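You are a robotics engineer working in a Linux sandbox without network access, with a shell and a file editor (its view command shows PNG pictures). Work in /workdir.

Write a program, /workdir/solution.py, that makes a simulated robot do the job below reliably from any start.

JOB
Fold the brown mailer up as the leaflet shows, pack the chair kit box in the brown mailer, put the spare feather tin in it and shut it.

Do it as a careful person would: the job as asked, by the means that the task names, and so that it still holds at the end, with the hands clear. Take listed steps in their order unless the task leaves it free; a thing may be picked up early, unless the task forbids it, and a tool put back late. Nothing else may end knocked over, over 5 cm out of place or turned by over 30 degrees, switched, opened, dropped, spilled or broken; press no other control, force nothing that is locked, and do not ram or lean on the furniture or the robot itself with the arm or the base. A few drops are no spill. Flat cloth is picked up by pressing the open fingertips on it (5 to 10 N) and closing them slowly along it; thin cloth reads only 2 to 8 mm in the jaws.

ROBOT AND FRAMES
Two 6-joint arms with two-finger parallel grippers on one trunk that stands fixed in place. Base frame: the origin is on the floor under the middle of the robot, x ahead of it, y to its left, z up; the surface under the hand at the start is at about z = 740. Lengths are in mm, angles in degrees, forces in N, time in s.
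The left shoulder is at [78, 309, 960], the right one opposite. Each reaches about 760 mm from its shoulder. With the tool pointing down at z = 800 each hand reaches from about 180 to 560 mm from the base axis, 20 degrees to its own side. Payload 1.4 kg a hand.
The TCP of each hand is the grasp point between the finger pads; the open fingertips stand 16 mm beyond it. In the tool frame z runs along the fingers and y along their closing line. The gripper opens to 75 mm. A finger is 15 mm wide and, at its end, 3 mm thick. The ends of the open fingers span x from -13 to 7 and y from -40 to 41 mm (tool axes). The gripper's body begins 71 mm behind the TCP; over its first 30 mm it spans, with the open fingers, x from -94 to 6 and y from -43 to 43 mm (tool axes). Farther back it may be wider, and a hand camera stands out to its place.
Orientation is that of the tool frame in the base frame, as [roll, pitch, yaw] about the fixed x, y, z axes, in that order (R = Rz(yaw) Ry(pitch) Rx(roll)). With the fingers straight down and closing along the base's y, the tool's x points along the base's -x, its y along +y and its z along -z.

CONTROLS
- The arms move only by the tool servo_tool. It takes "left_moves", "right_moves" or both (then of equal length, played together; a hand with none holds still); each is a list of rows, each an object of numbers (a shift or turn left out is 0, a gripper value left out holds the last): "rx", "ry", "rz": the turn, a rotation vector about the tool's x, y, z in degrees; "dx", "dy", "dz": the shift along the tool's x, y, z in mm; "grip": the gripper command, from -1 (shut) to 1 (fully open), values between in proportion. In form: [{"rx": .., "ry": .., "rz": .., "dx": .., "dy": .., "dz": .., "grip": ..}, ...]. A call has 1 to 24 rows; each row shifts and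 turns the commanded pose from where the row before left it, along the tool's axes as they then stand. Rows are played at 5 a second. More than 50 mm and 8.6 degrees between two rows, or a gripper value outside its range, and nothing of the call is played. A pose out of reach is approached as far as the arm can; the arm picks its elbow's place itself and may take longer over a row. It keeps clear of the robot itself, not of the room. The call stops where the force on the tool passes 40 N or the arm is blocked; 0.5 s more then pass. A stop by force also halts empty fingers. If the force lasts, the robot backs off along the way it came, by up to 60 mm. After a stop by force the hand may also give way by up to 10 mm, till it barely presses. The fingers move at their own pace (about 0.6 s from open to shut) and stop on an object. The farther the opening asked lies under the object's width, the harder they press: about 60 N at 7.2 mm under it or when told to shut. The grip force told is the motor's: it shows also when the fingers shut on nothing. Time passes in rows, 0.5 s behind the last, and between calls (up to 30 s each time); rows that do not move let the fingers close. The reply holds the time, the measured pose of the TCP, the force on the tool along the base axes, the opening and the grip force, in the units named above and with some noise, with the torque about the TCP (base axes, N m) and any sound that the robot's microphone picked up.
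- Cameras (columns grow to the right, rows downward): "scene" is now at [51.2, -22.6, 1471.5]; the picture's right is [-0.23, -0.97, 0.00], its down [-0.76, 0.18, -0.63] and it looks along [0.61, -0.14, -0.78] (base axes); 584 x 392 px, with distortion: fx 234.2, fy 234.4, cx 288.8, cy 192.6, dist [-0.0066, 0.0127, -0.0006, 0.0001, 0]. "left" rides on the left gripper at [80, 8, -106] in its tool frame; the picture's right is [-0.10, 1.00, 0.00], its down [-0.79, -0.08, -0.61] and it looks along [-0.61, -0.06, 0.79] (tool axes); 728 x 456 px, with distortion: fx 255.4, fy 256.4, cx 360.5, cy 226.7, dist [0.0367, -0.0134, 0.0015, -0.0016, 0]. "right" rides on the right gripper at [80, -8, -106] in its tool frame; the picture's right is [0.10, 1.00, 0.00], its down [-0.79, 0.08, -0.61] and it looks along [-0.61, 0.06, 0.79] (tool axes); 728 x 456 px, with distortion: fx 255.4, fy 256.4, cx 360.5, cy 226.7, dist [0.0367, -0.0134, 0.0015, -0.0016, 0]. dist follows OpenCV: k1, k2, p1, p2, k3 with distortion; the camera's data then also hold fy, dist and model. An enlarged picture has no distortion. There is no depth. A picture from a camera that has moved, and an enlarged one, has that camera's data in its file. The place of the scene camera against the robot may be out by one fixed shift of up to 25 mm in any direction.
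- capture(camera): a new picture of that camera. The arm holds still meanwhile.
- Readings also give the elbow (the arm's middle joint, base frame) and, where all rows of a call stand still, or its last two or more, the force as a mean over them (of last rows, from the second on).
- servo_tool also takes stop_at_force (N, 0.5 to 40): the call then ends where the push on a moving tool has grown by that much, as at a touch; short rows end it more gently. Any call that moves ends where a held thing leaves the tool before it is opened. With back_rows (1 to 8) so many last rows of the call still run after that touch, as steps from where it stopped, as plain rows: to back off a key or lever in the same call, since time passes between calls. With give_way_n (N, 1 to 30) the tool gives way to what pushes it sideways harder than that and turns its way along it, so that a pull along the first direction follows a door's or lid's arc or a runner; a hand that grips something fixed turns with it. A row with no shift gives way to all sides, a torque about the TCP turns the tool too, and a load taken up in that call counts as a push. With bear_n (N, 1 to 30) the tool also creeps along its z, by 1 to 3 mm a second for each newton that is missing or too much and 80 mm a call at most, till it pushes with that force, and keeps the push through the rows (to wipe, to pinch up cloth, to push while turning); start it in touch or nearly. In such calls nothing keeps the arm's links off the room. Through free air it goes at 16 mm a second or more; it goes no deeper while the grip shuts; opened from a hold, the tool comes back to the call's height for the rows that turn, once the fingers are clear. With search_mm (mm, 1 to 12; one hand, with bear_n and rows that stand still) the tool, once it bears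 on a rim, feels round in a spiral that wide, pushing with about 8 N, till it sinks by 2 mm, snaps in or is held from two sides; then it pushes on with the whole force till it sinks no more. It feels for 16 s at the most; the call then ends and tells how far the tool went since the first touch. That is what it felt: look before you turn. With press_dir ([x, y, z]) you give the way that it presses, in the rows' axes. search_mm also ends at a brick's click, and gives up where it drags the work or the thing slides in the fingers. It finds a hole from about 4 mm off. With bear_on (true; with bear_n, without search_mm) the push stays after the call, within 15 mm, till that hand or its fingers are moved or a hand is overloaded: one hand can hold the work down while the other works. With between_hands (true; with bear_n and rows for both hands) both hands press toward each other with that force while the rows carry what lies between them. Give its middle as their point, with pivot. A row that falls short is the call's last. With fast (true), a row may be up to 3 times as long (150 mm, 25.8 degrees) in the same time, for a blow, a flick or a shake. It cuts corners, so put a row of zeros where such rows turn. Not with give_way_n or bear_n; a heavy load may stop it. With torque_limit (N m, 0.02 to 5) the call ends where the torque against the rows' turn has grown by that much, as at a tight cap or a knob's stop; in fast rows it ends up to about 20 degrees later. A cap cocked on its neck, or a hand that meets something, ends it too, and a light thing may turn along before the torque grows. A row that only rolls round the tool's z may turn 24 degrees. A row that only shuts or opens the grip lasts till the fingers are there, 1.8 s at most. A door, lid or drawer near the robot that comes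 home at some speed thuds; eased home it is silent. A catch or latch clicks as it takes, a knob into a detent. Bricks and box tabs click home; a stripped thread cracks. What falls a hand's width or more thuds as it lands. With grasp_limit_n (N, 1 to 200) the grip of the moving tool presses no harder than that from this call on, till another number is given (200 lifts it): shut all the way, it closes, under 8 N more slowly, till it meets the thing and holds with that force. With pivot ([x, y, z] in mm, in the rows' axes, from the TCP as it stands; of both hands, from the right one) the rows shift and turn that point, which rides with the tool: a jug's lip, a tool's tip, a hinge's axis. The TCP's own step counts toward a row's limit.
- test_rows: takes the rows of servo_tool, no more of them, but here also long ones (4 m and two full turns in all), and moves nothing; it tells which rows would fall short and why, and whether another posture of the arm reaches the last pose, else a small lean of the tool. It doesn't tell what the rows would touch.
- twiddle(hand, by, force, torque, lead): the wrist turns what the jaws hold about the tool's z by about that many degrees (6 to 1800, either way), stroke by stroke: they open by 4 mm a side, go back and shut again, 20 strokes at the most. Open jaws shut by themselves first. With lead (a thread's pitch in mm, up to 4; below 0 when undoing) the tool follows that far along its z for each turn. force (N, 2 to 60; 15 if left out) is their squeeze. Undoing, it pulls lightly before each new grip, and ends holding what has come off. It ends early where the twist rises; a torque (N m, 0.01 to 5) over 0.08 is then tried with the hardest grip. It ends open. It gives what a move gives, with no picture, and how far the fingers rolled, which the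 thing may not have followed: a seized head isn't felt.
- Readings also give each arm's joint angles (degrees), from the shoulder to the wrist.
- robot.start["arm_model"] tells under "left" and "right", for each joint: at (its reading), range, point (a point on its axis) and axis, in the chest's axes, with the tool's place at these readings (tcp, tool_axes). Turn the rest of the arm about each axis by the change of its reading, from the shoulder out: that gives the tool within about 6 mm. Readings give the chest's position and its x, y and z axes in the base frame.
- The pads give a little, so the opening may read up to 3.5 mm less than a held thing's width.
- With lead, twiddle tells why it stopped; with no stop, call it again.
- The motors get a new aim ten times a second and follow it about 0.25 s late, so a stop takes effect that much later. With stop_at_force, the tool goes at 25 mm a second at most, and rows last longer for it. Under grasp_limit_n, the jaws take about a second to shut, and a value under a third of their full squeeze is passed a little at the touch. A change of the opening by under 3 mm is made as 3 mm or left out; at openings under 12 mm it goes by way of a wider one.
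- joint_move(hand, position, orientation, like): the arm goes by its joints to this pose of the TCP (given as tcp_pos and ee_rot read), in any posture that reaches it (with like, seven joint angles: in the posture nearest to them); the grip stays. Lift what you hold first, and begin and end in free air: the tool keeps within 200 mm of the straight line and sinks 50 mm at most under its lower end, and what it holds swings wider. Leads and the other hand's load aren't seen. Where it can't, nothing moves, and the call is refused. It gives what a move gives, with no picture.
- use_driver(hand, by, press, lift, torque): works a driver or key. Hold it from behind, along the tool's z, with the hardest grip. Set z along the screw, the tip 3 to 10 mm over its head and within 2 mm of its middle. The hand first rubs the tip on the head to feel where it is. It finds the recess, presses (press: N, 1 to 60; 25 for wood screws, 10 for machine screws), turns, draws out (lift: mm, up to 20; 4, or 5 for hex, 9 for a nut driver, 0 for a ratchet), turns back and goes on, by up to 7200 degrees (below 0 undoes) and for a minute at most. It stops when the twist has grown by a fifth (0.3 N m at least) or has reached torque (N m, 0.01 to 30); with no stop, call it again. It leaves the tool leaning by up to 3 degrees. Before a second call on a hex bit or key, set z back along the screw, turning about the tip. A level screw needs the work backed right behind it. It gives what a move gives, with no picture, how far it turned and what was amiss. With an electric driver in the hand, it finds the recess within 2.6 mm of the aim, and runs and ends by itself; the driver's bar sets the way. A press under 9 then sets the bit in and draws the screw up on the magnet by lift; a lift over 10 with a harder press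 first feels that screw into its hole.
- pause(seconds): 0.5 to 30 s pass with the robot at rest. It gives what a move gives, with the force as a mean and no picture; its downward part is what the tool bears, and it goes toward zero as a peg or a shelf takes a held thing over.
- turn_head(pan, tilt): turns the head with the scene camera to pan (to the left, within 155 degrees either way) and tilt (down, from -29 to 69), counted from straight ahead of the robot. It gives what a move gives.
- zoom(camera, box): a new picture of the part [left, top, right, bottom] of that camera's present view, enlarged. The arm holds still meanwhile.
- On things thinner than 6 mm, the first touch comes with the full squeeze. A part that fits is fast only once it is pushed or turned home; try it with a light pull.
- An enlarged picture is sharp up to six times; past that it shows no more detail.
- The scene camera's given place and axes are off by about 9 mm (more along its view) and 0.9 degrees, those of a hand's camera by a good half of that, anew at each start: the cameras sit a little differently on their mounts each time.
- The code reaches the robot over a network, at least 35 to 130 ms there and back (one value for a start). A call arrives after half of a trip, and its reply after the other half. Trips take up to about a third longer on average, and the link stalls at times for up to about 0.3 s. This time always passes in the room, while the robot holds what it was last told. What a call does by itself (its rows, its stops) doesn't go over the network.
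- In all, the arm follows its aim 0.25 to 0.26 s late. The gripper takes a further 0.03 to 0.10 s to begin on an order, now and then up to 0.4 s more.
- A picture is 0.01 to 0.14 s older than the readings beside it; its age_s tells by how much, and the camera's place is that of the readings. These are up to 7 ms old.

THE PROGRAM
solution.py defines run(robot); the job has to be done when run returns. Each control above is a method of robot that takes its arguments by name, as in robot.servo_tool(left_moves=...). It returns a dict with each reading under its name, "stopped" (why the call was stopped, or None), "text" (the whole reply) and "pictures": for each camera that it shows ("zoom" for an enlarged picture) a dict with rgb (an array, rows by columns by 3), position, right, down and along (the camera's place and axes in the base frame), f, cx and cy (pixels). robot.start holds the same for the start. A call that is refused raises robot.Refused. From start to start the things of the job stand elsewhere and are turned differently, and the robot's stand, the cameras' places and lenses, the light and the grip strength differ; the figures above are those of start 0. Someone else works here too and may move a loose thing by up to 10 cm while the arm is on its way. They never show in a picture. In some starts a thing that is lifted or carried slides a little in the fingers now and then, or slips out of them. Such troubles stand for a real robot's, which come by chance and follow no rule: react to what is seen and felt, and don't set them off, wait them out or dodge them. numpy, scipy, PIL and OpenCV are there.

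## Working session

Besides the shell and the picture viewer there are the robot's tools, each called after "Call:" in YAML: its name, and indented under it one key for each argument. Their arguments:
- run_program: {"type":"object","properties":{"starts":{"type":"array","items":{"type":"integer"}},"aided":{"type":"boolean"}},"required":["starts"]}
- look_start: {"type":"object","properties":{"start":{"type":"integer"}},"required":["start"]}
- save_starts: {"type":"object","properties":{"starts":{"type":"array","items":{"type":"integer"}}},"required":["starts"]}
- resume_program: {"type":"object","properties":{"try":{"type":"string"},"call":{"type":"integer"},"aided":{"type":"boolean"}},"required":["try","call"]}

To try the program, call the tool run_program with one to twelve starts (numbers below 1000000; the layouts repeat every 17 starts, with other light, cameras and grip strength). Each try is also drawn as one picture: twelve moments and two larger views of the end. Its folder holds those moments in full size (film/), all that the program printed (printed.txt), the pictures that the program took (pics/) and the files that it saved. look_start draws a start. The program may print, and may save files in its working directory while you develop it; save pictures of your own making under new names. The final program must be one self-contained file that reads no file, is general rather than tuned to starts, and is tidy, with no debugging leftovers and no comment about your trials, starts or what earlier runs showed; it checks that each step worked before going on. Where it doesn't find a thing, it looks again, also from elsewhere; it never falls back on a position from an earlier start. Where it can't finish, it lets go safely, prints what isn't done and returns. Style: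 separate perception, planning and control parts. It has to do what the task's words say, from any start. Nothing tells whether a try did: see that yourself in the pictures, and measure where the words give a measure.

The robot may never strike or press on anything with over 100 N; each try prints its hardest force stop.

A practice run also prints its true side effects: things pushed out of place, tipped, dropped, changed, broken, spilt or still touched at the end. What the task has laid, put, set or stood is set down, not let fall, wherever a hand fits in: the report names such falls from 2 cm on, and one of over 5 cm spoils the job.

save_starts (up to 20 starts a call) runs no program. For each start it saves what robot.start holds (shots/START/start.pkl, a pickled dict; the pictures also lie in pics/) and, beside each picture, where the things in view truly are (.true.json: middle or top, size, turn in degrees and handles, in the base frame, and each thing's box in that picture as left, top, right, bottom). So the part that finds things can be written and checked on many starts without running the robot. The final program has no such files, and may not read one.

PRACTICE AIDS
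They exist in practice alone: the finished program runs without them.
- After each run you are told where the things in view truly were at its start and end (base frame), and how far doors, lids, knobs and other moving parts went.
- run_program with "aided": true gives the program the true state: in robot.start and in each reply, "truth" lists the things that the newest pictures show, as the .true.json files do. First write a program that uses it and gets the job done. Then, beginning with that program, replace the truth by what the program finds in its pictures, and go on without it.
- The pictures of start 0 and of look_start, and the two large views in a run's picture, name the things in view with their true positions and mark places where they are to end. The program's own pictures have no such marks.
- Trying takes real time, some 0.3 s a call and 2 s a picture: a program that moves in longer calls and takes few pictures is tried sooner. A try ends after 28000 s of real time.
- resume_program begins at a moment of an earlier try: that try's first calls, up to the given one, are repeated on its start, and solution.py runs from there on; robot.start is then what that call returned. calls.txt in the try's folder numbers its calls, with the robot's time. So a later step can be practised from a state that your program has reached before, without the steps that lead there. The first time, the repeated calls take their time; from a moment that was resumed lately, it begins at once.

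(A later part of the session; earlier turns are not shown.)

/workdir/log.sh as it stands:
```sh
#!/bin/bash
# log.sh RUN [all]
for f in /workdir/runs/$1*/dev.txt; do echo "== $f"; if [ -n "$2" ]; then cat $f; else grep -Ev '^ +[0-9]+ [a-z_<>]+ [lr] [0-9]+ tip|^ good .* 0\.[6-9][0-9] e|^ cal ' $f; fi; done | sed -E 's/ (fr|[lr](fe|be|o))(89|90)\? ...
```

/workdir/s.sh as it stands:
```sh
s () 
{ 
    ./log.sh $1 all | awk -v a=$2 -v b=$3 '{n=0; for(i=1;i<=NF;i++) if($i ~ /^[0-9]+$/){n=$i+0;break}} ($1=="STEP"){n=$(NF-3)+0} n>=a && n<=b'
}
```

Call:
run_program:
  starts: [131,132,133,134,135,138,139,140,141,143,145,147]
  aided: true

```text
start 131: the program ran to its end; ended at 936 s after 365 calls; force stops 0; side effects: none; picture: runs/126_start131/film.png
truly, at the start (base frame, mm): brown mailer middle [329.0, -244.0, 741.0], turned -91.0 degrees; chair kit box middle [233.0, 151.0, 751.0], turned 85.0 degrees; brown mailer inside top [333.0, -244.0, 743.0], turned -91.0 degrees; spare feather tin middle [364.0, 66.0, 749.0], turned -46.0 degrees; brown mailer front wall middle [245.0, -243.0, 741.0], turned to 0.0 degrees (shut 90.0, open 0.0); brown mailer back wall middle [413.0, -246.0, 741.0], turned to -0.0 degrees (shut 90.0, open 0.0); brown mailer left outer wall middle [331.0, -108.0, 741.0], turned to -0.0 degrees (shut 90.0, open 0.0); brown mailer left front ear middle [249.0, -120.0, 741.0], turned to -0.0 degrees (shut 90.0, open 0.0); brown mailer left back ear middle [414.0, -123.0, 741.0], turned to 0.0 degrees (shut 90.0, open 0.0); brown mailer right outer wall middle [327.0, -380.0, 741.0], turned to -0.0 degrees (shut 90.0, open 0.0); brown mailer right front ear middle [245.0, -366.0, 741.0], turned to -0.0 degrees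 (shut 90.0, open 0.0); brown mailer left wall top middle [332.0, -72.0, 741.0], turned to -0.0 degrees (shut 90.0, open 0.0); brown mailer right back ear middle [410.0, -368.0, 741.0], turned to 0.0 degrees (shut 90.0, open 0.0); brown mailer lid middle [496.0, -247.0, 741.0], turned to -0.0 degrees (shut 90.0, open 0.0); brown mailer right wall top middle [326.0, -416.0, 741.0], turned to -0.0 degrees (shut 90.0, open 0.0); mailer leaflet middle [539.0, 205.0, 873.0], turned -90.0 degrees
truly, at the end (base frame, mm): brown mailer middle [358.0, -75.0, 741.0], turned -75.0 degrees; spare feather tin middle [341.0, -21.0, 752.0], turned -64.0 degrees; brown mailer right wall top middle [384.0, -172.0, 806.0], turned to 91.4 degrees (shut 90.0, open 0.0); brown mailer right outer wall middle [385.0, -175.0, 774.0], turned to 89.6 degrees (shut 90.0, open 0.0); brown mailer right inner wall middle [383.0, -168.0, 775.0], turned to 88.0 degrees (shut 90.0, open 0.0); brown mailer right lid wing middle [382.0, -160.0, 781.0], turned to 99.9 degrees (shut 90.0, open 0.0)
truly, parts that move: brown mailer front wall turns from 90 (shut) to 0 (open) degrees: 0 at the start, 0 to 130.8 on the way, 89.2 at the end; brown mailer back wall turns from 90 (shut) to 0 (open) degrees: -0 at the start, -0.1 to 160.6 on the way, 91.2 at the end; brown mailer left outer wall turns from 90 (shut) to 0 (open) degrees: -0 at the start, -0.1 to 90.4 on the way, 89.6 at the end; brown mailer left front ear turns from 90 (shut) to 0 (open) degrees: -0 at the start, -0 to 148 on the way, 89.4 at the end; brown mailer left back ear turns from 90 (shut) to 0 (open) degrees: 0 at the start, -71.5 to 142.9 on the way, 89.5 at the end; brown mailer right outer wall turns from 90 (shut) to 0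 (open) degrees: -0 at the start, -0 to 90.4 on the way, 89.6 at the end; brown mailer right front ear turns from 90 (shut) to 0 (open) degrees: -0 at the start, -0 to 151.2 on the way, 89.4 at the end; brown mailer left wall top turns from 90 (shut) to 0 (open) degrees: -0 at the start, -0 to 99.6 on the way, 92.7 at the end
0 1 2 Trouble in the step "fold the front wall up": the right hand was stopped: stopped in row 16 (right hand): the arm was blocked (forearm on something outside); the commanded pose is now the measured one
2 2 2 2 3 4 5 6 7 8 9 10 11 12 13 14 15 DONE []

start 132: the program ran to its end; ended at 908 s after 357 calls; force stops 0; side effects: none; picture: runs/126_start132/film.png
truly, at the start (base frame, mm): brown mailer middle [357.0, -107.0, 741.0], turned -42.0 degrees; chair kit box middle [374.0, 287.0, 751.0], turned 113.0 degrees; brown mailer inside top [360.0, -104.0, 743.0], turned -42.0 degrees; spare feather tin middle [321.0, 175.0, 749.0], turned -100.0 degrees; brown mailer left lid wing middle [383.0, 94.0, 741.0], turned to 0.0 degrees (shut 90.0, open 0.0); brown mailer left front ear middle [211.0, -86.0, 741.0], turned to -0.0 degrees (shut 90.0, open 0.0); brown mailer left outer wall middle [256.0, -16.0, 741.0], turned to -0.0 degrees (shut 90.0, open 0.0); brown mailer left back ear middle [322.0, 37.0, 741.0], turned to 0.0 degrees (shut 90.0, open 0.0); brown mailer front wall middle [301.0, -169.0, 741.0], turned to 0.0 degrees (shut 90.0, open 0.0); brown mailer left wall top middle [230.0, 8.0, 741.0], turned to -0.0 degrees (shut 90.0, open 0.0); brown mailer left inner wall middle [204.0, 32.0, 741.0], turned to -0.0 degrees (shut 90.0, open 0.0); brown mailer back wall middle [414.0, -44.0, 741.0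], turned to -0.0 degrees (shut 90.0, open 0.0); brown mailer tuck flap middle [522.0, 76.0, 741.0], turned to -0.0 degrees (shut 90.0, open 0.0); brown mailer lid middle [469.0, 17.0, 741.0], turned to -0.0 degrees (shut 90.0, open 0.0); brown mailer right front ear middle [393.0, -250.0, 741.0], turned to -0.0 degrees (shut 90.0, open 0.0); mailer leaflet middle [639.0, 305.0, 873.0], turned -90.0 degrees
truly, at the end (base frame, mm): brown mailer middle [350.0, -68.0, 741.0], turned -73.0 degrees; spare feather tin middle [332.0, -17.0, 752.0], turned -57.0 degrees; brown mailer right wall top middle [379.0, -164.0, 806.0], turned to 90.7 degrees (shut 90.0, open 0.0); brown mailer right outer wall middle [380.0, -167.0, 774.0], turned to 89.6 degrees (shut 90.0, open 0.0)
truly, parts that move: brown mailer left lid wing turns from 90 (shut) to 0 (open) degrees: 0 at the start, 0 to 172 on the way, 100 at the end; brown mailer left front ear turns from 90 (shut) to 0 (open) degrees: -0 at the start, -0 to 156.3 on the way, 89.5 at the end; brown mailer left outer wall turns from 90 (shut) to 0 (open) degrees: -0 at the start, -0.1 to 90.4 on the way, 89.6 at the end; brown mailer left back ear turns from 90 (shut) to 0 (open) degrees: 0 at the start, -69.9 to 152.2 on the way, 89.4 at the end; brown mailer front wall turns from 90 (shut) to 0 (open) degrees: 0 at the start, 0 to 130.7 on the way, 89.2 at the end; brown mailer left wall top turns from 90 (shut) to 0 (open) degrees: -0 at the start, -0 to 98 on the way, 93.7 at the end; brown mailer left inner wall turns from 90 (shut) to 0 (open) degrees: -0 at the start, -0 to 110.2 on the way, 85.7 at the end; brown mailer back wall turns from 90 (shut) to 0 (open) degrees: -0 at the start, -0.1 to 160.2 on the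 way, 91.2 at the end
0 1 2 2 2 2 3 4 5 6 7 8 9 10 11 12 13 14 15 DONE []

start 133: the program ran to its end; ended at 886 s after 345 calls; force stops 1, the hardest at 40 N; side effects: none; picture: runs/126_start133/film.png
truly, at the start (base frame, mm): brown mailer middle [326.0, -97.0, 741.0], turned -95.0 degrees; chair kit box middle [296.0, 391.0, 751.0], turned -1.0 degrees; brown mailer inside top [330.0, -97.0, 743.0], turned -95.0 degrees; spare feather tin middle [230.0, 296.0, 749.0], turned -84.0 degrees; brown mailer front wall middle [242.0, -90.0, 741.0], turned to 0.0 degrees (shut 90.0, open 0.0); brown mailer left front ear middle [253.0, 32.0, 741.0], turned to -0.0 degrees (shut 90.0, open 0.0); brown mailer left outer wall middle [336.0, 39.0, 741.0], turned to -0.0 degrees (shut 90.0, open 0.0); brown mailer left wall top middle [339.0, 75.0, 741.0], turned to -0.0 degrees (shut 90.0, open 0.0); brown mailer back wall middle [410.0, -103.0, 741.0], turned to -0.0 degrees (shut 90.0, open 0.0); brown mailer left back ear middle [418.0, 19.0, 741.0], turned to 0.0 degrees (shut 90.0, open 0.0); mailer leaflet middle [561.0, 343.0, 873.0], turned -90.0 degrees; brown mailer left inner wall middle [342.0, 109.0, 741.0], turned to -0.0 degrees (shut 90.0, open 0.0); brown mailer right front ear middle [234.0, -212.0, 741.0], turned to -0.0 degrees (shut 90.0, open 0.0); brown mailer right outer wall middle [315.0, -232.0, 741.0], turned to -0.0 degrees (shut 90.0, open 0.0); brown mailer right back ear middle [398.0, -226.0, 741.0], turned to 0.0 degrees (shut 90.0, open 0.0); brown mailer right wall top middle [312.0, -268.0, 741.0], turned to -0.0 degrees (shut 90.0, open 0.0)
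truly, at the end (base frame, mm): brown mailer middle [366.0, -70.0, 741.0], turned -74.0 degrees; spare feather tin middle [349.0, -18.0, 752.0], turned -72.0 degrees; mailer leaflet middle [561.0, 343.0, 873.0], turned -90.0 degrees; brown mailer right wall top middle [393.0, -166.0, 807.0], turned to 80.6 degrees (shut 90.0, open 0.0)
truly, parts that move: brown mailer front wall turns from 90 (shut) to 0 (open) degrees: 0 at the start, 0 to 130.4 on the way, 89.2 at the end; brown mailer left front ear turns from 90 (shut) to 0 (open) degrees: -0 at the start, -0 to 148.5 on the way, 89.4 at the end; brown mailer left outer wall turns from 90 (shut) to 0 (open) degrees: -0 at the start, -0.1 to 90.4 on the way, 89.6 at the end; brown mailer left wall top turns from 90 (shut) to 0 (open) degrees: -0 at the start, -0.1 to 99.1 on the way, 92.4 at the end; brown mailer back wall turns from 90 (shut) to 0 (open) degrees: -0 at the start, -0 to 160.2 on the way, 91.2 at the end; brown mailer left back ear turns from 90 (shut) to 0 (open) degrees: 0 at the start, -69.5 to 146.3 on the way, 89.5 at the end; brown mailer left inner wall turns from 90 (shut) to 0 (open) degrees: -0 at the start, -0 to 100 on the way, 87 at the end; brown mailer right front ear turns from 90 (shut) to 0 (open) degrees: -0 at the start, -0 to 149.6 on the way, 89.5 at the end
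0 1 2 2 2 2 Trouble in the step "fold the front wall up": the right hand was stopped: stopped in row 15 (right hand): the force on the tool passed its limit at 40 N (the readings are from after the stop); the commanded pose is now the measured one
2 3 4 5 6 7 8 9 10 11 12 13 14 15 DONE []

start 134: the program ran to its end; ended at 963 s after 384 calls; force stops 0; side effects: none; picture: runs/126_start134/film.png
truly, at the start (base frame, mm): brown mailer middle [264.0, -251.0, 741.0], turned -67.0 degrees; chair kit box middle [335.0, 213.0, 751.0], turned 108.0 degrees; brown mailer inside top [268.0, -250.0, 743.0], turned -67.0 degrees; spare feather tin middle [201.0, 95.0, 749.0], turned -12.0 degrees; brown mailer left inner wall middle [182.0, -61.0, 741.0], turned to -0.0 degrees (shut 90.0, open 0.0); brown mailer back wall middle [341.0, -218.0, 741.0], turned to -0.0 degrees (shut 90.0, open 0.0); brown mailer left back ear middle [291.0, -106.0, 741.0], turned to 0.0 degrees (shut 90.0, open 0.0); brown mailer left lid wing middle [370.0, -79.0, 741.0], turned to 0.0 degrees (shut 90.0, open 0.0); brown mailer left wall top middle [196.0, -93.0, 741.0], turned to -0.0 degrees (shut 90.0, open 0.0); brown mailer right back ear middle [389.0, -331.0, 741.0], turned to 0.0 degrees (shut 90.0, open 0.0); brown mailer right outer wall middle [318.0, -376.0, 741.0], turned to -0.0 degrees (shut 90.0, open 0.0); brown mailer left outer wall middle [210.0, -126.0, 741.0], turned to -0.0 degrees (shut 90.0, open 0.0); brown mailer lid middle [417.0, -185.0, 741.0], turned to -0.0 degrees (shut 90.0, open 0.0); brown mailer front wall middle [187.0, -284.0, 741.0], turned to 0.0 degrees (shut 90.0, open 0.0); brown mailer right lid wing middle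 [463.0, -291.0, 741.0], turned to 0.0 degrees (shut 90.0, open 0.0); brown mailer right wall top middle [333.0, -409.0, 741.0], turned to -0.0 degrees (shut 90.0, open 0.0)
truly, at the end (base frame, mm): brown mailer middle [366.0, -73.0, 741.0], turned -75.0 degrees; chair kit box middle [374.0, -97.0, 754.0], turned 105.0 degrees; spare feather tin middle [349.0, -20.0, 752.0], turned -60.0 degrees; brown mailer right wall top middle [392.0, -170.0, 807.0], turned to 89.2 degrees (shut 90.0, open 0.0)
truly, parts that move: brown mailer left inner wall turns from 90 (shut) to 0 (open) degrees: -0 at the start, -0 to 94.1 on the way, 87.1 at the end; brown mailer back wall turns from 90 (shut) to 0 (open) degrees: -0 at the start, -0.1 to 160.5 on the way, 91.2 at the end; brown mailer left back ear turns from 90 (shut) to 0 (open) degrees: 0 at the start, -71.1 to 150 on the way, 89.5 at the end; brown mailer left lid wing turns from 90 (shut) to 0 (open) degrees: 0 at the start, 0 to 172 on the way, 100.1 at the end; brown mailer left wall top turns from 90 (shut) to 0 (open) degrees: -0 at the start, -0 to 99.5 on the way, 92.2 at the end; brown mailer right back ear turns from 90 (shut) to 0 (open) degrees: 0 at the start, -71.1 to 151.1 on the way, 89.4 at the end; brown mailer right outer wall turns from 90 (shut) to 0 (open) degrees: -0 at the start, -0 to 90.4 on the way, 89.6 at the end; brown mailer left outer wall turns from 90 (shut) to 0 (open) degrees: -0 at the start, -0.1 to 90.5 on the way, 89.6 at the end
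0 1 2 2 2 2 3 4 5 6 7 8 9 10 11 12 13 14 15 DONE []

start 135: the program ran to its end; ended at 949 s after 360 calls; force stops 0; side effects: none; picture: runs/126_start135/film.png
truly, at the start (base frame, mm): brown mailer middle [348.0, -336.0, 741.0], turned -46.0 degrees; chair kit box middle [364.0, 134.0, 751.0], turned -43.0 degrees; brown mailer inside top [351.0, -334.0, 743.0], turned -46.0 degrees; spare feather tin middle [375.0, 30.0, 749.0], turned -55.0 degrees; brown mailer front wall middle [287.0, -394.0, 741.0], turned to 0.0 degrees (shut 90.0, open 0.0); brown mailer left front ear middle [203.0, -304.0, 741.0], turned to -0.0 degrees (shut 90.0, open 0.0); brown mailer left outer wall middle [254.0, -238.0, 741.0], turned to -0.0 degrees (shut 90.0, open 0.0); brown mailer left wall top middle [229.0, -212.0, 741.0], turned to -0.0 degrees (shut 90.0, open 0.0); brown mailer right front ear middle [372.0, -482.0, 741.0], turned to -0.0 degrees (shut 90.0, open 0.0); brown mailer back wall middle [409.0, -278.0, 741.0], turned to -0.0 degrees (shut 90.0, open 0.0); brown mailer left back ear middle [323.0, -191.0, 741.0], turned to 0.0 degrees (shut 90.0, open 0.0); brown mailer right outer wall middle [441.0, -435.0, 741.0], turned to -0.0 degrees (shut 90.0, open 0.0); brown mailer left inner wall middle [205.0, -187.0, 741.0], turned to -0.0 degrees (shut 90.0, open 0.0); brown mailer right wall top middle [466.0, -461.0, 741.0], turned to -0.0 degrees (shut 90.0, open 0.0); brown mailer right back ear middle [492.0, -368.0, 741.0], turned to 0.0 degrees (shut 90.0, open 0.0); brown mailer lid middle [468.0, -222.0, 741.0], turned to -0.0 degrees (shut 90.0, open 0.0)
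truly, at the end (base frame, mm): brown mailer middle [357.0, -73.0, 741.0], turned -73.0 degrees; chair kit box middle [362.0, -98.0, 754.0], turned -73.0 degrees; spare feather tin middle [340.0, -20.0, 752.0], turned -72.0 degrees; brown mailer right wall top middle [386.0, -169.0, 807.0], turned to 87.7 degrees (shut 90.0, open 0.0); brown mailer right front ear middle [358.0, -177.0, 773.0], turned to 89.4 degrees (shut 90.0, open 0.0); brown mailer right outer wall middle [387.0, -172.0, 774.0], turned to 89.6 degrees (shut 90.0, open 0.0); brown mailer right inner wall middle [385.0, -165.0, 775.0], turned to 91.7 degrees (shut 90.0, open 0.0); brown mailer right lid wing middle [384.0, -156.0, 781.0], turned to 100.0 degrees (shut 90.0, open 0.0)
truly, parts that move: brown mailer front wall turns from 90 (shut) to 0 (open) degrees: 0 at the start, 0 to 135.6 on the way, 89.2 at the end; brown mailer left front ear turns from 90 (shut) to 0 (open) degrees: -0 at the start, -1.5 to 143.2 on the way, 89.4 at the end; brown mailer left outer wall turns from 90 (shut) to 0 (open) degrees: -0 at the start, -0.1 to 90.4 on the way, 89.6 at the end; brown mailer left wall top turns from 90 (shut) to 0 (open) degrees: -0 at the start, -0 to 98.5 on the way, 93.8 at the end; brown mailer right front ear turns from 90 (shut) to 0 (open) degrees: -0 at the start, -1.5 to 148.9 on the way, 89.4 at the end; brown mailer back wall turns from 90 (shut) to 0 (open) degrees: -0 at the start, -0.1 to 158.1 on the way, 91.2 at the end; brown mailer left back ear turns from 90 (shut) to 0 (open) degrees: 0 at the start, -62.4 to 148.7 on the way, 89.5 at the end; brown mailer right outer wall turns from 90 (shut) to 0 (open) degrees: -0 at the start, -0 to 90.4 on the way, 89.6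 at the end
0 1 2 2 2 3 Trouble in the step "fold the back wall up": the kit is not in the fingers
3 4 5 6 7 8 9 10 11 12 13 14 15 DONE []

start 138: the program ran to its end; ended at 1027 s after 398 calls; force stops 0; side effects: none; picture: runs/126_start138/film.png
truly, at the start (base frame, mm): brown mailer middle [306.0, -139.0, 741.0], turned -99.0 degrees; chair kit box middle [374.0, 238.0, 751.0], turned 49.0 degrees; brown mailer inside top [310.0, -140.0, 743.0], turned -99.0 degrees; spare feather tin middle [234.0, 107.0, 749.0], turned 80.0 degrees; brown mailer back wall middle [389.0, -152.0, 741.0], turned to -0.0 degrees (shut 90.0, open 0.0); brown mailer front wall middle [223.0, -126.0, 741.0], turned to -0.0 degrees (shut 90.0, open 0.0); brown mailer left outer wall middle [327.0, -5.0, 741.0], turned to 0.0 degrees (shut 90.0, open 0.0); brown mailer left back ear middle [406.0, -31.0, 741.0], turned to 0.0 degrees (shut 90.0, open 0.0); brown mailer left front ear middle [243.0, -5.0, 741.0], turned to -0.0 degrees (shut 90.0, open 0.0); brown mailer right outer wall middle [285.0, -273.0, 741.0], turned to -0.0 degrees (shut 90.0, open 0.0); brown mailer left wall top middle [332.0, 31.0, 741.0], turned to 0.0 degrees (shut 90.0, open 0.0); brown mailer right back ear middle [369.0, -273.0, 742.0], turned to 0.0 degrees (shut 90.0, open 0.0); brown mailer right front ear middle [206.0, -247.0, 742.0], turned to 0.0 degrees (shut 90.0, open 0.0); brown mailer lid middle [471.0, -165.0, 741.0], turned to -0.0 degrees (shut 90.0, open 0.0); brown mailer left inner wall middle [338.0, 65.0, 741.0], turned to 0.0 degrees (shut 90.0, open 0.0); brown mailer right wall top middle [280.0, -309.0, 741.0], turned to 0.0 degrees (shut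 90.0, open 0.0)
truly, at the end (base frame, mm): brown mailer middle [356.0, -70.0, 741.0], turned -72.0 degrees; spare feather tin middle [338.0, -18.0, 752.0], turned 124.0 degrees; brown mailer right wall top middle [387.0, -165.0, 807.0], turned to 89.0 degrees (shut 90.0, open 0.0); brown mailer right outer wall middle [388.0, -168.0, 774.0], turned to 89.6 degrees (shut 90.0, open 0.0)
truly, parts that move: brown mailer back wall turns from 90 (shut) to 0 (open) degrees: -0 at the start, -0.1 to 160.4 on the way, 91.2 at the end; brown mailer front wall turns from 90 (shut) to 0 (open) degrees: -0 at the start, -0 to 128.8 on the way, 89.2 at the end; brown mailer left outer wall turns from 90 (shut) to 0 (open) degrees: 0 at the start, -0.1 to 90.4 on the way, 89.6 at the end; brown mailer left back ear turns from 90 (shut) to 0 (open) degrees: 0 at the start, -70.8 to 150.4 on the way, 89.4 at the end; brown mailer left front ear turns from 90 (shut) to 0 (open) degrees: -0 at the start, -0.2 to 152.6 on the way, 89.4 at the end; brown mailer right outer wall turns from 90 (shut) to 0 (open) degrees: -0 at the start, -0 to 90.4 on the way, 89.6 at the end; brown mailer left wall top turns from 90 (shut) to 0 (open) degrees: 0 at the start, -0.1 to 99.3 on the way, 92.9 at the end; brown mailer right back ear turns from 90 (shut) to 0 (open) degrees: 0 at the start, -70.8 to 153.2 on the way, 89.4 at the end
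0 1 2 2 2 2 2 3 4 5 6 7 8 9 10 11 11 12 13 14 15 DONE []

start 139: the program ran to its end; ended at 862 s after 339 calls; force stops 0; side effects: none; picture: runs/126_start139/film.png
truly, at the start (base frame, mm): brown mailer middle [274.0, -166.0, 741.0], turned -85.0 degrees; chair kit box middle [263.0, 306.0, 751.0], turned 100.0 degrees; brown mailer inside top [278.0, -165.0, 743.0], turned -85.0 degrees; spare feather tin middle [278.0, 143.0, 749.0], turned -159.0 degrees; brown mailer back wall middle [358.0, -158.0, 741.0], turned to -0.0 degrees (shut 90.0, open 0.0); brown mailer left back ear middle [345.0, -36.0, 741.0], turned to 0.0 degrees (shut 90.0, open 0.0); brown mailer left outer wall middle [262.0, -30.0, 741.0], turned to -0.0 degrees (shut 90.0, open 0.0); brown mailer lid middle [440.0, -151.0, 741.0], turned to -0.0 degrees (shut 90.0, open 0.0); brown mailer left wall top middle [259.0, 6.0, 741.0], turned to -0.0 degrees (shut 90.0, open 0.0); brown mailer front wall middle [190.0, -173.0, 741.0], turned to 0.0 degrees (shut 90.0, open 0.0); brown mailer left lid wing middle [429.0, -36.0, 741.0], turned to 0.0 degrees (shut 90.0, open 0.0); brown mailer left front ear middle [181.0, -51.0, 741.0], turned to -0.0 degrees (shut 90.0, open 0.0); brown mailer left inner wall middle [255.0, 40.0, 741.0], turned to -0.0 degrees (shut 90.0, open 0.0); brown mailer right back ear middle [367.0, -280.0, 741.0], turned to 0.0 degrees (shut 90.0, open 0.0); brown mailer right outer wall middle [286.0, -301.0, 741.0], turned to -0.0 degrees (shut 90.0, open 0.0); brown mailer right lid wing middle [450.0, -266.0, 741.0], turned to 0.0 degrees (shut 90.0, open 0.0)
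truly, at the end (base frame, mm): brown mailer middle [358.0, -67.0, 741.0], turned -73.0 degrees; spare feather tin middle [340.0, -13.0, 752.0], turned -116.0 degrees; brown mailer right wall top middle [388.0, -163.0, 806.0], turned to 90.4 degrees (shut 90.0, open 0.0); brown mailer right outer wall middle [389.0, -166.0, 774.0], turned to 89.6 degrees (shut 90.0, open 0.0)
truly, parts that move: brown mailer back wall turns from 90 (shut) to 0 (open) degrees: -0 at the start, -0.2 to 160.5 on the way, 91.2 at the end; brown mailer left back ear turns from 90 (shut) to 0 (open) degrees: 0 at the start, -71 to 148.7 on the way, 89.5 at the end; brown mailer left outer wall turns from 90 (shut) to 0 (open) degrees: -0 at the start, -0.1 to 90.4 on the way, 89.6 at the end; brown mailer lid turns from 90 (shut) to 0 (open) degrees: -0 at the start, -47.2 to 91.5 on the way, 91.5 at the end; brown mailer left wall top turns from 90 (shut) to 0 (open) degrees: -0 at the start, -0 to 99.2 on the way, 93.2 at the end; brown mailer front wall turns from 90 (shut) to 0 (open) degrees: 0 at the start, 0 to 130.6 on the way, 89.2 at the end; brown mailer left lid wing turns from 90 (shut) to 0 (open) degrees: 0 at the start, 0 to 172 on the way, 100 at the end; brown mailer left front ear turns from 90 (shut) to 0 (open) degrees: -0 at the start, -0 to 151.4 on the way, 89.4 at the end
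0 1 2 2 2 3 4 5 6 7 8 9 10 11 12 13 14 15 DONE []

start 140: the program ran to its end; ended at 842 s after 330 calls; force stops 0; side effects: none; picture: runs/126_start140/film.png
truly, at the start (base frame, mm): brown mailer middle [349.0, -184.0, 741.0], turned -112.0 degrees; chair kit box middle [295.0, 55.0, 751.0], turned 150.0 degrees; brown mailer inside top [353.0, -185.0, 743.0], turned -112.0 degrees; spare feather tin middle [256.0, 201.0, 749.0], turned 142.0 degrees; brown mailer back wall middle [428.0, -215.0, 741.0], turned to -0.0 degrees (shut 90.0, open 0.0); brown mailer right back ear middle [381.0, -328.0, 741.0], turned to 0.0 degrees (shut 90.0, open 0.0); brown mailer right outer wall middle [299.0, -310.0, 741.0], turned to -0.0 degrees (shut 90.0, open 0.0); brown mailer lid middle [504.0, -245.0, 741.0], turned to -0.0 degrees (shut 90.0, open 0.0); brown mailer front wall middle [272.0, -153.0, 741.0], turned to 0.0 degrees (shut 90.0, open 0.0); brown mailer right wall top middle [286.0, -343.0, 741.0], turned to -0.0 degrees (shut 90.0, open 0.0); brown mailer right lid wing middle [461.0, -353.0, 741.0], turned to 0.0 degrees (shut 90.0, open 0.0); brown mailer right front ear middle [227.0, -267.0, 741.0], turned to -0.0 degrees (shut 90.0, open 0.0); brown mailer left back ear middle [471.0, -100.0, 741.0], turned to 0.0 degrees (shut 90.0, open 0.0); brown mailer right inner wall middle [273.0, -376.0, 741.0], turned to -0.0 degrees (shut 90.0, open 0.0); brown mailer left outer wall middle [400.0, -57.0, 741.0], turned to -0.0 degrees (shut 90.0, open 0.0); brown mailer left lid wing middle [547.0, -138.0, 741.0], turned to 0.0 degrees (shut 90.0, open 0.0)
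truly, at the end (base frame, mm): brown mailer middle [360.0, -61.0, 741.0], turned -72.0 degrees; chair kit box middle [365.0, -84.0, 754.0], turned 108.0 degrees; spare feather tin middle [340.0, -9.0, 752.0], turned 124.0 degrees; brown mailer right front ear middle [363.0, -166.0, 773.0], turned to 89.4 degrees (shut 90.0, open 0.0); brown mailer right wall top middle [391.0, -157.0, 806.0], turned to 90.5 degrees (shut 90.0, open 0.0)
truly, parts that move: brown mailer back wall turns from 90 (shut) to 0 (open) degrees: -0 at the start, -0.1 to 160.7 on the way, 91.2 at the end; brown mailer right back ear turns from 90 (shut) to 0 (open) degrees: 0 at the start, -71.7 to 152.9 on the way, 89.4 at the end; brown mailer right outer wall turns from 90 (shut) to 0 (open) degrees: -0 at the start, -0 to 90.4 on the way, 89.6 at the end; brown mailer lid turns from 90 (shut) to 0 (open) degrees: -0 at the start, -49.9 to 91.5 on the way, 91.5 at the end; brown mailer front wall turns from 90 (shut) to 0 (open) degrees: 0 at the start, 0 to 137.3 on the way, 89.2 at the end; brown mailer right wall top turns from 90 (shut) to 0 (open) degrees: -0 at the start, -0 to 98.7 on the way, 90.5 at the end; brown mailer right lid wing turns from 90 (shut) to 0 (open) degrees: 0 at the start, 0 to 171.6 on the way, 99.5 at the end; brown mailer right front ear turns from 90 (shut) to 0 (open) degrees: -0 at the start, -4.2 to 149.9 on the way, 89.4 at the end
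0 1 2 2 2 2 3 4 5 6 7 8 9 10 11 12 13 14 15 DONE []

start 141: the program ran to its end; ended at 900 s after 358 calls; force stops 0; side effects: none; picture: runs/126_start141/film.png
truly, at the start (base frame, mm): brown mailer middle [333.0, -86.0, 741.0], turned -104.0 degrees; chair kit box middle [415.0, 236.0, 751.0], turned 153.0 degrees; brown mailer inside top [337.0, -87.0, 743.0], turned -104.0 degrees; spare feather tin middle [224.0, 109.0, 749.0], turned 67.0 degrees; brown mailer right outer wall middle [300.0, -218.0, 741.0], turned to -0.0 degrees (shut 90.0, open 0.0); brown mailer front wall middle [252.0, -66.0, 741.0], turned to 0.0 degrees (shut 90.0, open 0.0); brown mailer right front ear middle [223.0, -185.0, 741.0], turned to -0.0 degrees (shut 90.0, open 0.0); brown mailer back wall middle [415.0, -107.0, 741.0], turned to -0.0 degrees (shut 90.0, open 0.0); brown mailer right back ear middle [383.0, -225.0, 741.0], turned to 0.0 degrees (shut 90.0, open 0.0); brown mailer right wall top middle [291.0, -253.0, 741.0], turned to -0.0 degrees (shut 90.0, open 0.0); brown mailer right inner wall middle [282.0, -287.0, 741.0], turned to -0.0 degrees (shut 90.0, open 0.0); brown mailer lid middle [494.0, -127.0, 741.0], turned to -0.0 degrees (shut 90.0, open 0.0); brown mailer left outer wall middle [366.0, 46.0, 741.0], turned to -0.0 degrees (shut 90.0, open 0.0); brown mailer left front ear middle [283.0, 53.0, 741.0], turned to -0.0 degrees (shut 90.0, open 0.0); brown mailer right lid wing middle [466.0, -239.0, 741.0], turned to 0.0 degrees (shut 90.0, open 0.0); brown mailer left back ear middle [443.0, 12.0, 741.0], turned to 0.0 degrees (shut 90.0, open 0.0)
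truly, at the end (base frame, mm): brown mailer middle [366.0, -69.0, 741.0], turned -73.0 degrees; spare feather tin middle [348.0, -15.0, 752.0], turned 111.0 degrees; brown mailer right wall top middle [396.0, -165.0, 807.0], turned to 89.8 degrees (shut 90.0, open 0.0); mailer leaflet middle [597.0, 348.0, 873.0], turned -90.0 degrees; brown mailer right outer wall middle [396.0, -168.0, 774.0], turned to 89.6 degrees (shut 90.0, open 0.0); brown mailer right inner wall middle [394.0, -161.0, 775.0], turned to 89.6 degrees (shut 90.0, open 0.0); brown mailer right lid wing middle [393.0, -153.0, 781.0], turned to 99.8 degrees (shut 90.0, open 0.0)
truly, parts that move: brown mailer right outer wall turns from 90 (shut) to 0 (open) degrees: -0 at the start, -0 to 90.4 on the way, 89.6 at the end; brown mailer front wall turns from 90 (shut) to 0 (open) degrees: 0 at the start, 0 to 136.7 on the way, 89.2 at the end; brown mailer right front ear turns from 90 (shut) to 0 (open) degrees: -0 at the start, -2.8 to 150.8 on the way, 89.4 at the end; brown mailer back wall turns from 90 (shut) to 0 (open) degrees: -0 at the start, -0.1 to 158.1 on the way, 91.2 at the end; brown mailer right back ear turns from 90 (shut) to 0 (open) degrees: 0 at the start, -61.8 to 149.6 on the way, 89.4 at the end; brown mailer right wall top turns from 90 (shut) to 0 (open) degrees: -0 at the start, -0.1 to 98.1 on the way, 89.8 at the end; brown mailer right inner wall turns from 90 (shut) to 0 (open) degrees: -0 at the start, -0 to 110.4 on the way, 89.6 at the end; brown mailer lid turns from 90 (shut) to 0 (open) degrees: -0 at the start, -47.3 to 91.5 on the way, 91.5 at the end
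0 1 2 2 2 2 3 4 5 6 7 8 9 10 11 12 13 14 15 DONE []

start 143: the program ran to its end; ended at 880 s after 350 calls; force stops 0; side effects: none; picture: runs/126_start143/film.png
truly, at the start (base frame, mm): brown mailer middle [408.0, -96.0, 741.0], turned -89.0 degrees; chair kit box middle [422.0, 315.0, 751.0], turned 169.0 degrees; brown mailer inside top [412.0, -96.0, 743.0], turned -89.0 degrees; spare feather tin middle [489.0, 209.0, 749.0], turned 166.0 degrees; brown mailer front wall middle [325.0, -97.0, 741.0], turned to 0.0 degrees (shut 90.0, open 0.0); brown mailer left front ear middle [325.0, 26.0, 741.0], turned to -0.0 degrees (shut 90.0, open 0.0); brown mailer right front ear middle [327.0, -220.0, 741.0], turned to -0.0 degrees (shut 90.0, open 0.0); brown mailer left outer wall middle [407.0, 40.0, 741.0], turned to -0.0 degrees (shut 90.0, open 0.0); brown mailer back wall middle [493.0, -95.0, 741.0], turned to -0.0 degrees (shut 90.0, open 0.0); brown mailer right outer wall middle [410.0, -232.0, 741.0], turned to -0.0 degrees (shut 90.0, open 0.0); brown mailer left wall top middle [407.0, 76.0, 741.0], turned to -0.0 degrees (shut 90.0, open 0.0); brown mailer left back ear middle [490.0, 27.0, 741.0], turned to 0.0 degrees (shut 90.0, open 0.0); brown mailer right wall top middle [410.0, -268.0, 741.0], turned to -0.0 degrees (shut 90.0, open 0.0); brown mailer left inner wall middle [407.0, 111.0, 741.0], turned to -0.0 degrees (shut 90.0, open 0.0); brown mailer right back ear middle [492.0, -218.0, 741.0], turned to 0.0 degrees (shut 90.0, open 0.0); brown mailer right inner wall middle [410.0, -303.0, 741.0], turned to -0.0 degrees (shut 90.0, open 0.0)
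truly, at the end (base frame, mm): brown mailer middle [353.0, -65.0, 741.0], turned -72.0 degrees; brown mailer inside top [357.0, -64.0, 743.0], turned -72.0 degrees; spare feather tin middle [333.0, -10.0, 752.0], turned 149.0 degrees; brown mailer right wall top middle [384.0, -161.0, 807.0], turned to 80.5 degrees (shut 90.0, open 0.0); brown mailer right outer wall middle [385.0, -164.0, 774.0], turned to 89.6 degrees (shut 90.0, open 0.0)
truly, parts that move: brown mailer front wall turns from 90 (shut) to 0 (open) degrees: 0 at the start, 0 to 130.8 on the way, 89.2 at the end; brown mailer left front ear turns from 90 (shut) to 0 (open) degrees: -0 at the start, -0 to 145.5 on the way, 89.4 at the end; brown mailer right front ear turns from 90 (shut) to 0 (open) degrees: -0 at the start, -0.1 to 149.6 on the way, 89.5 at the end; brown mailer left outer wall turns from 90 (shut) to 0 (open) degrees: -0 at the start, -0.1 to 90.4 on the way, 89.6 at the end; brown mailer back wall turns from 90 (shut) to 0 (open) degrees: -0 at the start, -0.1 to 159.9 on the way, 91.2 at the end; brown mailer right outer wall turns from 90 (shut) to 0 (open) degrees: -0 at the start, -0.2 to 90.4 on the way, 89.6 at the end; brown mailer left wall top turns from 90 (shut) to 0 (open) degrees: -0 at the start, -0.1 to 99 on the way, 92.8 at the end; brown mailer left back ear turns from 90 (shut) to 0 (open) degrees: 0 at the start, -67.7 to 146.5 on the way, 89.5 at the end
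0 1 2 2 2 2 2 3 4 5 6 7 8 8 9 10 11 12 13 14 15 DONE []

start 145: the program ran to its end; ended at 910 s after 356 calls; force stops 0; side effects: none; picture: runs/126_start145/film.png
truly, at the start (base frame, mm): brown mailer middle [445.0, -173.0, 741.0], turned -97.0 degrees; chair kit box middle [432.0, 157.0, 751.0], turned 117.0 degrees; brown mailer inside top [449.0, -173.0, 743.0], turned -97.0 degrees; spare feather tin middle [301.0, 21.0, 749.0], turned 55.0 degrees; brown mailer right front ear middle [348.0, -284.0, 741.0], turned to -0.0 degrees (shut 90.0, open 0.0); brown mailer front wall middle [362.0, -162.0, 741.0], turned to 0.0 degrees (shut 90.0, open 0.0); brown mailer right outer wall middle [428.0, -308.0, 741.0], turned to -0.0 degrees (shut 90.0, open 0.0); brown mailer right wall top middle [423.0, -343.0, 741.0], turned to -0.0 degrees (shut 90.0, open 0.0); brown mailer right inner wall middle [419.0, -378.0, 741.0], turned to -0.0 degrees (shut 90.0, open 0.0); brown mailer left front ear middle [379.0, -41.0, 741.0], turned to -0.0 degrees (shut 90.0, open 0.0); brown mailer right back ear middle [511.0, -305.0, 741.0], turned to 0.0 degrees (shut 90.0, open 0.0); brown mailer left inner wall middle [472.0, 32.0, 741.0], turned to -0.0 degrees (shut 90.0, open 0.0); brown mailer back wall middle [529.0, -184.0, 741.0], turned to -0.0 degrees (shut 90.0, open 0.0); brown mailer left wall top middle [467.0, -2.0, 741.0], turned to -0.0 degrees (shut 90.0, open 0.0); brown mailer left outer wall middle [463.0, -38.0, 741.0], turned to -0.0 degrees (shut 90.0, open 0.0); brown mailer left back ear middle [543.0, -62.0, 741.0], turned to 0.0 degrees (shut 90.0, open 0.0)
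truly, at the end (base frame, mm): brown mailer middle [352.0, -68.0, 741.0], turned -72.0 degrees; spare feather tin middle [332.0, -16.0, 752.0], turned 39.0 degrees; brown mailer right wall top middle [383.0, -163.0, 807.0], turned to 90.1 degrees (shut 90.0, open 0.0)
truly, parts that move: brown mailer right front ear turns from 90 (shut) to 0 (open) degrees: -0 at the start, -0 to 150.6 on the way, 89.4 at the end; brown mailer front wall turns from 90 (shut) to 0 (open) degrees: 0 at the start, 0 to 131 on the way, 89.2 at the end; brown mailer right outer wall turns from 90 (shut) to 0 (open) degrees: -0 at the start, -0 to 90.4 on the way, 89.6 at the end; brown mailer right wall top turns from 90 (shut) to 0 (open) degrees: -0 at the start, -0.1 to 97.8 on the way, 90.1 at the end; brown mailer right inner wall turns from 90 (shut) to 0 (open) degrees: -0 at the start, -0.1 to 109.8 on the way, 89.1 at the end; brown mailer left front ear turns from 90 (shut) to 0 (open) degrees: -0 at the start, -0 to 155 on the way, 89.5 at the end; brown mailer right back ear turns from 90 (shut) to 0 (open) degrees: 0 at the start, -66 to 150.1 on the way, 89.4 at the end; brown mailer left inner wall turns from 90 (shut) to 0 (open) degrees: -0 at the start, -0 to 100.9 on the way, 86.3 at the end
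0 1 2 2 2 2 3 4 5 6 7 8 9 10 11 12 13 14 15 DONE []

start 147: the program ran to its end; ended at 1312 s after 517 calls; force stops 0; side effects: none; picture: runs/126_start147/film.png
truly, at the start (base frame, mm): brown mailer middle [262.0, -311.0, 741.0], turned -87.0 degrees; chair kit box middle [356.0, 214.0, 751.0], turned 178.0 degrees; brown mailer inside top [266.0, -310.0, 743.0], turned -87.0 degrees; spare feather tin middle [349.0, -27.0, 749.0], turned 124.0 degrees; brown mailer right back ear middle [350.0, -429.0, 741.0], turned to 0.0 degrees (shut 90.0, open 0.0); brown mailer left inner wall middle [252.0, -104.0, 741.0], turned to -0.0 degrees (shut 90.0, open 0.0); brown mailer right lid wing middle [434.0, -418.0, 741.0], turned to 0.0 degrees (shut 90.0, open 0.0); brown mailer right outer wall middle [269.0, -446.0, 741.0], turned to -0.0 degrees (shut 90.0, open 0.0); brown mailer back wall middle [346.0, -307.0, 741.0], turned to -0.0 degrees (shut 90.0, open 0.0); brown mailer right wall top middle [270.0, -482.0, 741.0], turned to -0.0 degrees (shut 90.0, open 0.0); brown mailer left wall top middle [254.0, -139.0, 741.0], turned to -0.0 degrees (shut 90.0, open 0.0); brown mailer lid middle [428.0, -303.0, 741.0], turned to -0.0 degrees (shut 90.0, open 0.0); brown mailer right inner wall middle [272.0, -517.0, 741.0], turned to -0.0 degrees (shut 90.0, open 0.0); brown mailer left outer wall middle [256.0, -175.0, 741.0], turned to -0.0 degrees (shut 90.0, open 0.0); brown mailer right front ear middle [185.0, -437.0, 741.0], turned to -0.0 degrees (shut 90.0, open 0.0); brown mailer left back ear middle [339.0, -184.0, 741.0], turned to 0.0 degrees (shut 90.0, open 0.0)
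truly, at the end (base frame, mm): brown mailer inside top [383.0, 7.0, 743.0], turned -94.0 degrees; spare feather tin middle [400.0, 65.0, 752.0], turned 149.0 degrees
truly, parts that move: brown mailer right back ear turns from 90 (shut) to 0 (open) degrees: 0 at the start, -59.4 to 146.8 on the way, 89.4 at the end; brown mailer left inner wall turns from 90 (shut) to 0 (open) degrees: -0 at the start, -0 to 102.7 on the way, 88.1 at the end; brown mailer right lid wing turns from 90 (shut) to 0 (open) degrees: 0 at the start, 0 to 172 on the way, 99.5 at the end; brown mailer right outer wall turns from 90 (shut) to 0 (open) degrees: -0 at the start, -0 to 90.4 on the way, 89.6 at the end; brown mailer back wall turns from 90 (shut) to 0 (open) degrees: -0 at the start, -0.2 to 157.2 on the way, 91 at the end; brown mailer right wall top turns from 90 (shut) to 0 (open) degrees: -0 at the start, -0 to 98.5 on the way, 94.4 at the end; brown mailer left wall top turns from 90 (shut) to 0 (open) degrees: -0 at the start, -0 to 99.3 on the way, 91.2 at the end; brown mailer lid turns from 90 (shut) to 0 (open) degrees: -0 at the start, -47.1 to 86.7 on the way, 53.4 at the end
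0 1 2 2 2 2 2 3 4 5 6 7 8 9 10 11 12 13 14 15 Trouble in the step "shut the lid": the mailer does not look as expected
13 Trouble in the step "fold the left wing in": the mailer has moved
15 15 15 Trouble in the step "shut the lid": the mailer does not look as expected
13 Trouble in the step "fold the left wing in": the mailer has moved
13 Trouble in the step "fold the left wing in": the mailer has moved
TODO ['fold the left wing in']
```

```bash
cd /workdir; ./brief.sh 126_start147 | cut -c1-900; . s.sh; grep STEP runs/126_start147/dev.txt | tail -12
```

```text
== /workdir/runs/126_start147/dev.txt
survey [265.1 -302.1 2.9] leaflet [448 166 1] table [110 -695] {kit: [357.5, 221 , -2 ], tin: [350 , -18.5, 0 ]}
 [0@8] [1@37] [2@65]  [2@93] [2@100] [2@110] [2@119] [3@128] aside-tin aside-tin C [4@195] C [5@210] C C [6@220] C C click [7@247] C [8@266] C [9@297] C C slip@329 slip@330 click [10@345] C {347 0.34 e[-0.4 -0.6 0.4] } [11@356] C [12@378] [13@391] C  [14@404] [15@423] {442 0.29 e[-32 -33.8 21.7] } 
  TROUBLE 442 the mailer does not look as expected ['look', 'look']
  [13@447] {450 0.41 e[-0.7 -1.5 -0.1] lw87(100)} {454 0.34 e[-2.3 -0.5 0.5] lw87(100)} C {456 0.35 e[-2.3 -1.1 -0 ] lw87(100)} {464 0.31 e[-1.9 -2 0.2] lw86(100)} 
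  TROUBLE 464 the mailer has moved ['prepare', 'g', 'take', 'approach']
  {466 0.41 e[-1.7 -1.6 0.2] tu111(67)} [15@469] {471 0.35 e[-1.7 -1.6 -0.1] tu111(67)} {478 0.31 e[-0.7 -0.9 0.6] } [15@478] {484 0.26 e[-0.7 -0.9 0.9] tu88(59) lw90(100) rw90(100)} [15@491] {498 0.20 e[-13.7 -1.7 4.1] li53(75) tu88(63) rw90(100)} 
  TROUBLE 498 the mailer does not look as expected ['prepare', 'g', 'take', 'approach', 'look', 'look']
  {500 0.50 e[-2.3 -0.9 0.2] rw88(100)} [13@503] {505 0.46 e[-1.4 -0.7 0.2] rw88(100)} 
  TROUBLE 505 the mailer has moved ['prepare', 'g', 'take', 'approach']
  {507 0.51 e[-1.2 -1.3 -0 ] rw79(100)} [13@510] {512 0.43 e[-2.2 -1.7 0.4] lw85(98) rw78(100)} 
  TROUBLE 512 the mailer has moved ['prepare', 'g', 'take', 'approach']
  {514 0.42 e[-0.2 -2.1 0.2] lw79(98) rw90(100)} 
END 517 1304.7 real 2339 [384 6 -4] e[-0.2 -2.1 0.2] fr90 ba92 li52 tu55 lfe90 lbe90 lo90 lt90 li90 lw78 rfe90 rbe90 ro90 rt90 ri90 rw92
STEP 10 crease the tuck flap call 345 t=823.5 real 1531 
STEP 11 pack the kit call 356 t=852.6 real 1595 
STEP 12 pack the tin call 378 t=907.4 real 1672 {'kit': array([-3.3, -24 , -90.9])}
STEP 13 fold the left wing in call 391 t=943.2 real 1710 {'kit': array([-3.3, -24 , -90.9]), 'tin': array([-1.6, 54.1, -32.9])}
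STEP 14 fold the right wing in call 404 t=979.9 real 1770 {'kit': array([-3.3, -24 , -90.9]), 'tin': array([-1.6, 54.1, -32.9])}
STEP 15 shut the lid call 423 t=1029.6 real 1849 {'kit': array([-3.3, -24 , -90.9]), 'tin': array([-1.6, 54.1, -32.9])}
STEP 13 fold the left wing in call 447 t=1076.8 real 1982 {'kit': array([-3.3, -24 , -90.9]), 'tin': array([-1.6, 54.1, -32.9])}
STEP 15 shut the lid call 469 t=1154.4 real 2086 {'kit': array([-3.3, -24 , -90.9]), 'tin': array([-1.6, 54.1, -32.9])}
STEP 15 shut the lid call 478 t=1190.1 real 2131 {'kit': array([-3.3, -24 , -90.9]), 'tin': array([-1.6, 54.1, -32.9])}
STEP 15 shut the lid call 491 t=1228.0 real 2192 {'kit': array([-3.3, -24 , -90.9]), 'tin': array([-1.6, 54.1, -32.9])}
STEP 13 fold the left wing in call 503 t=1255.2 real 2254 {'kit': array([-3.3, -24 , -90.9]), 'tin': array([-1.6, 54.1, -32.9])}
STEP 13 fold the left wing in call 510 t=1280.0 real 2300 {'kit': array([-3.3, -24 , -90.9]), 'tin': array([-1.6, 54.1, -32.9])}
```

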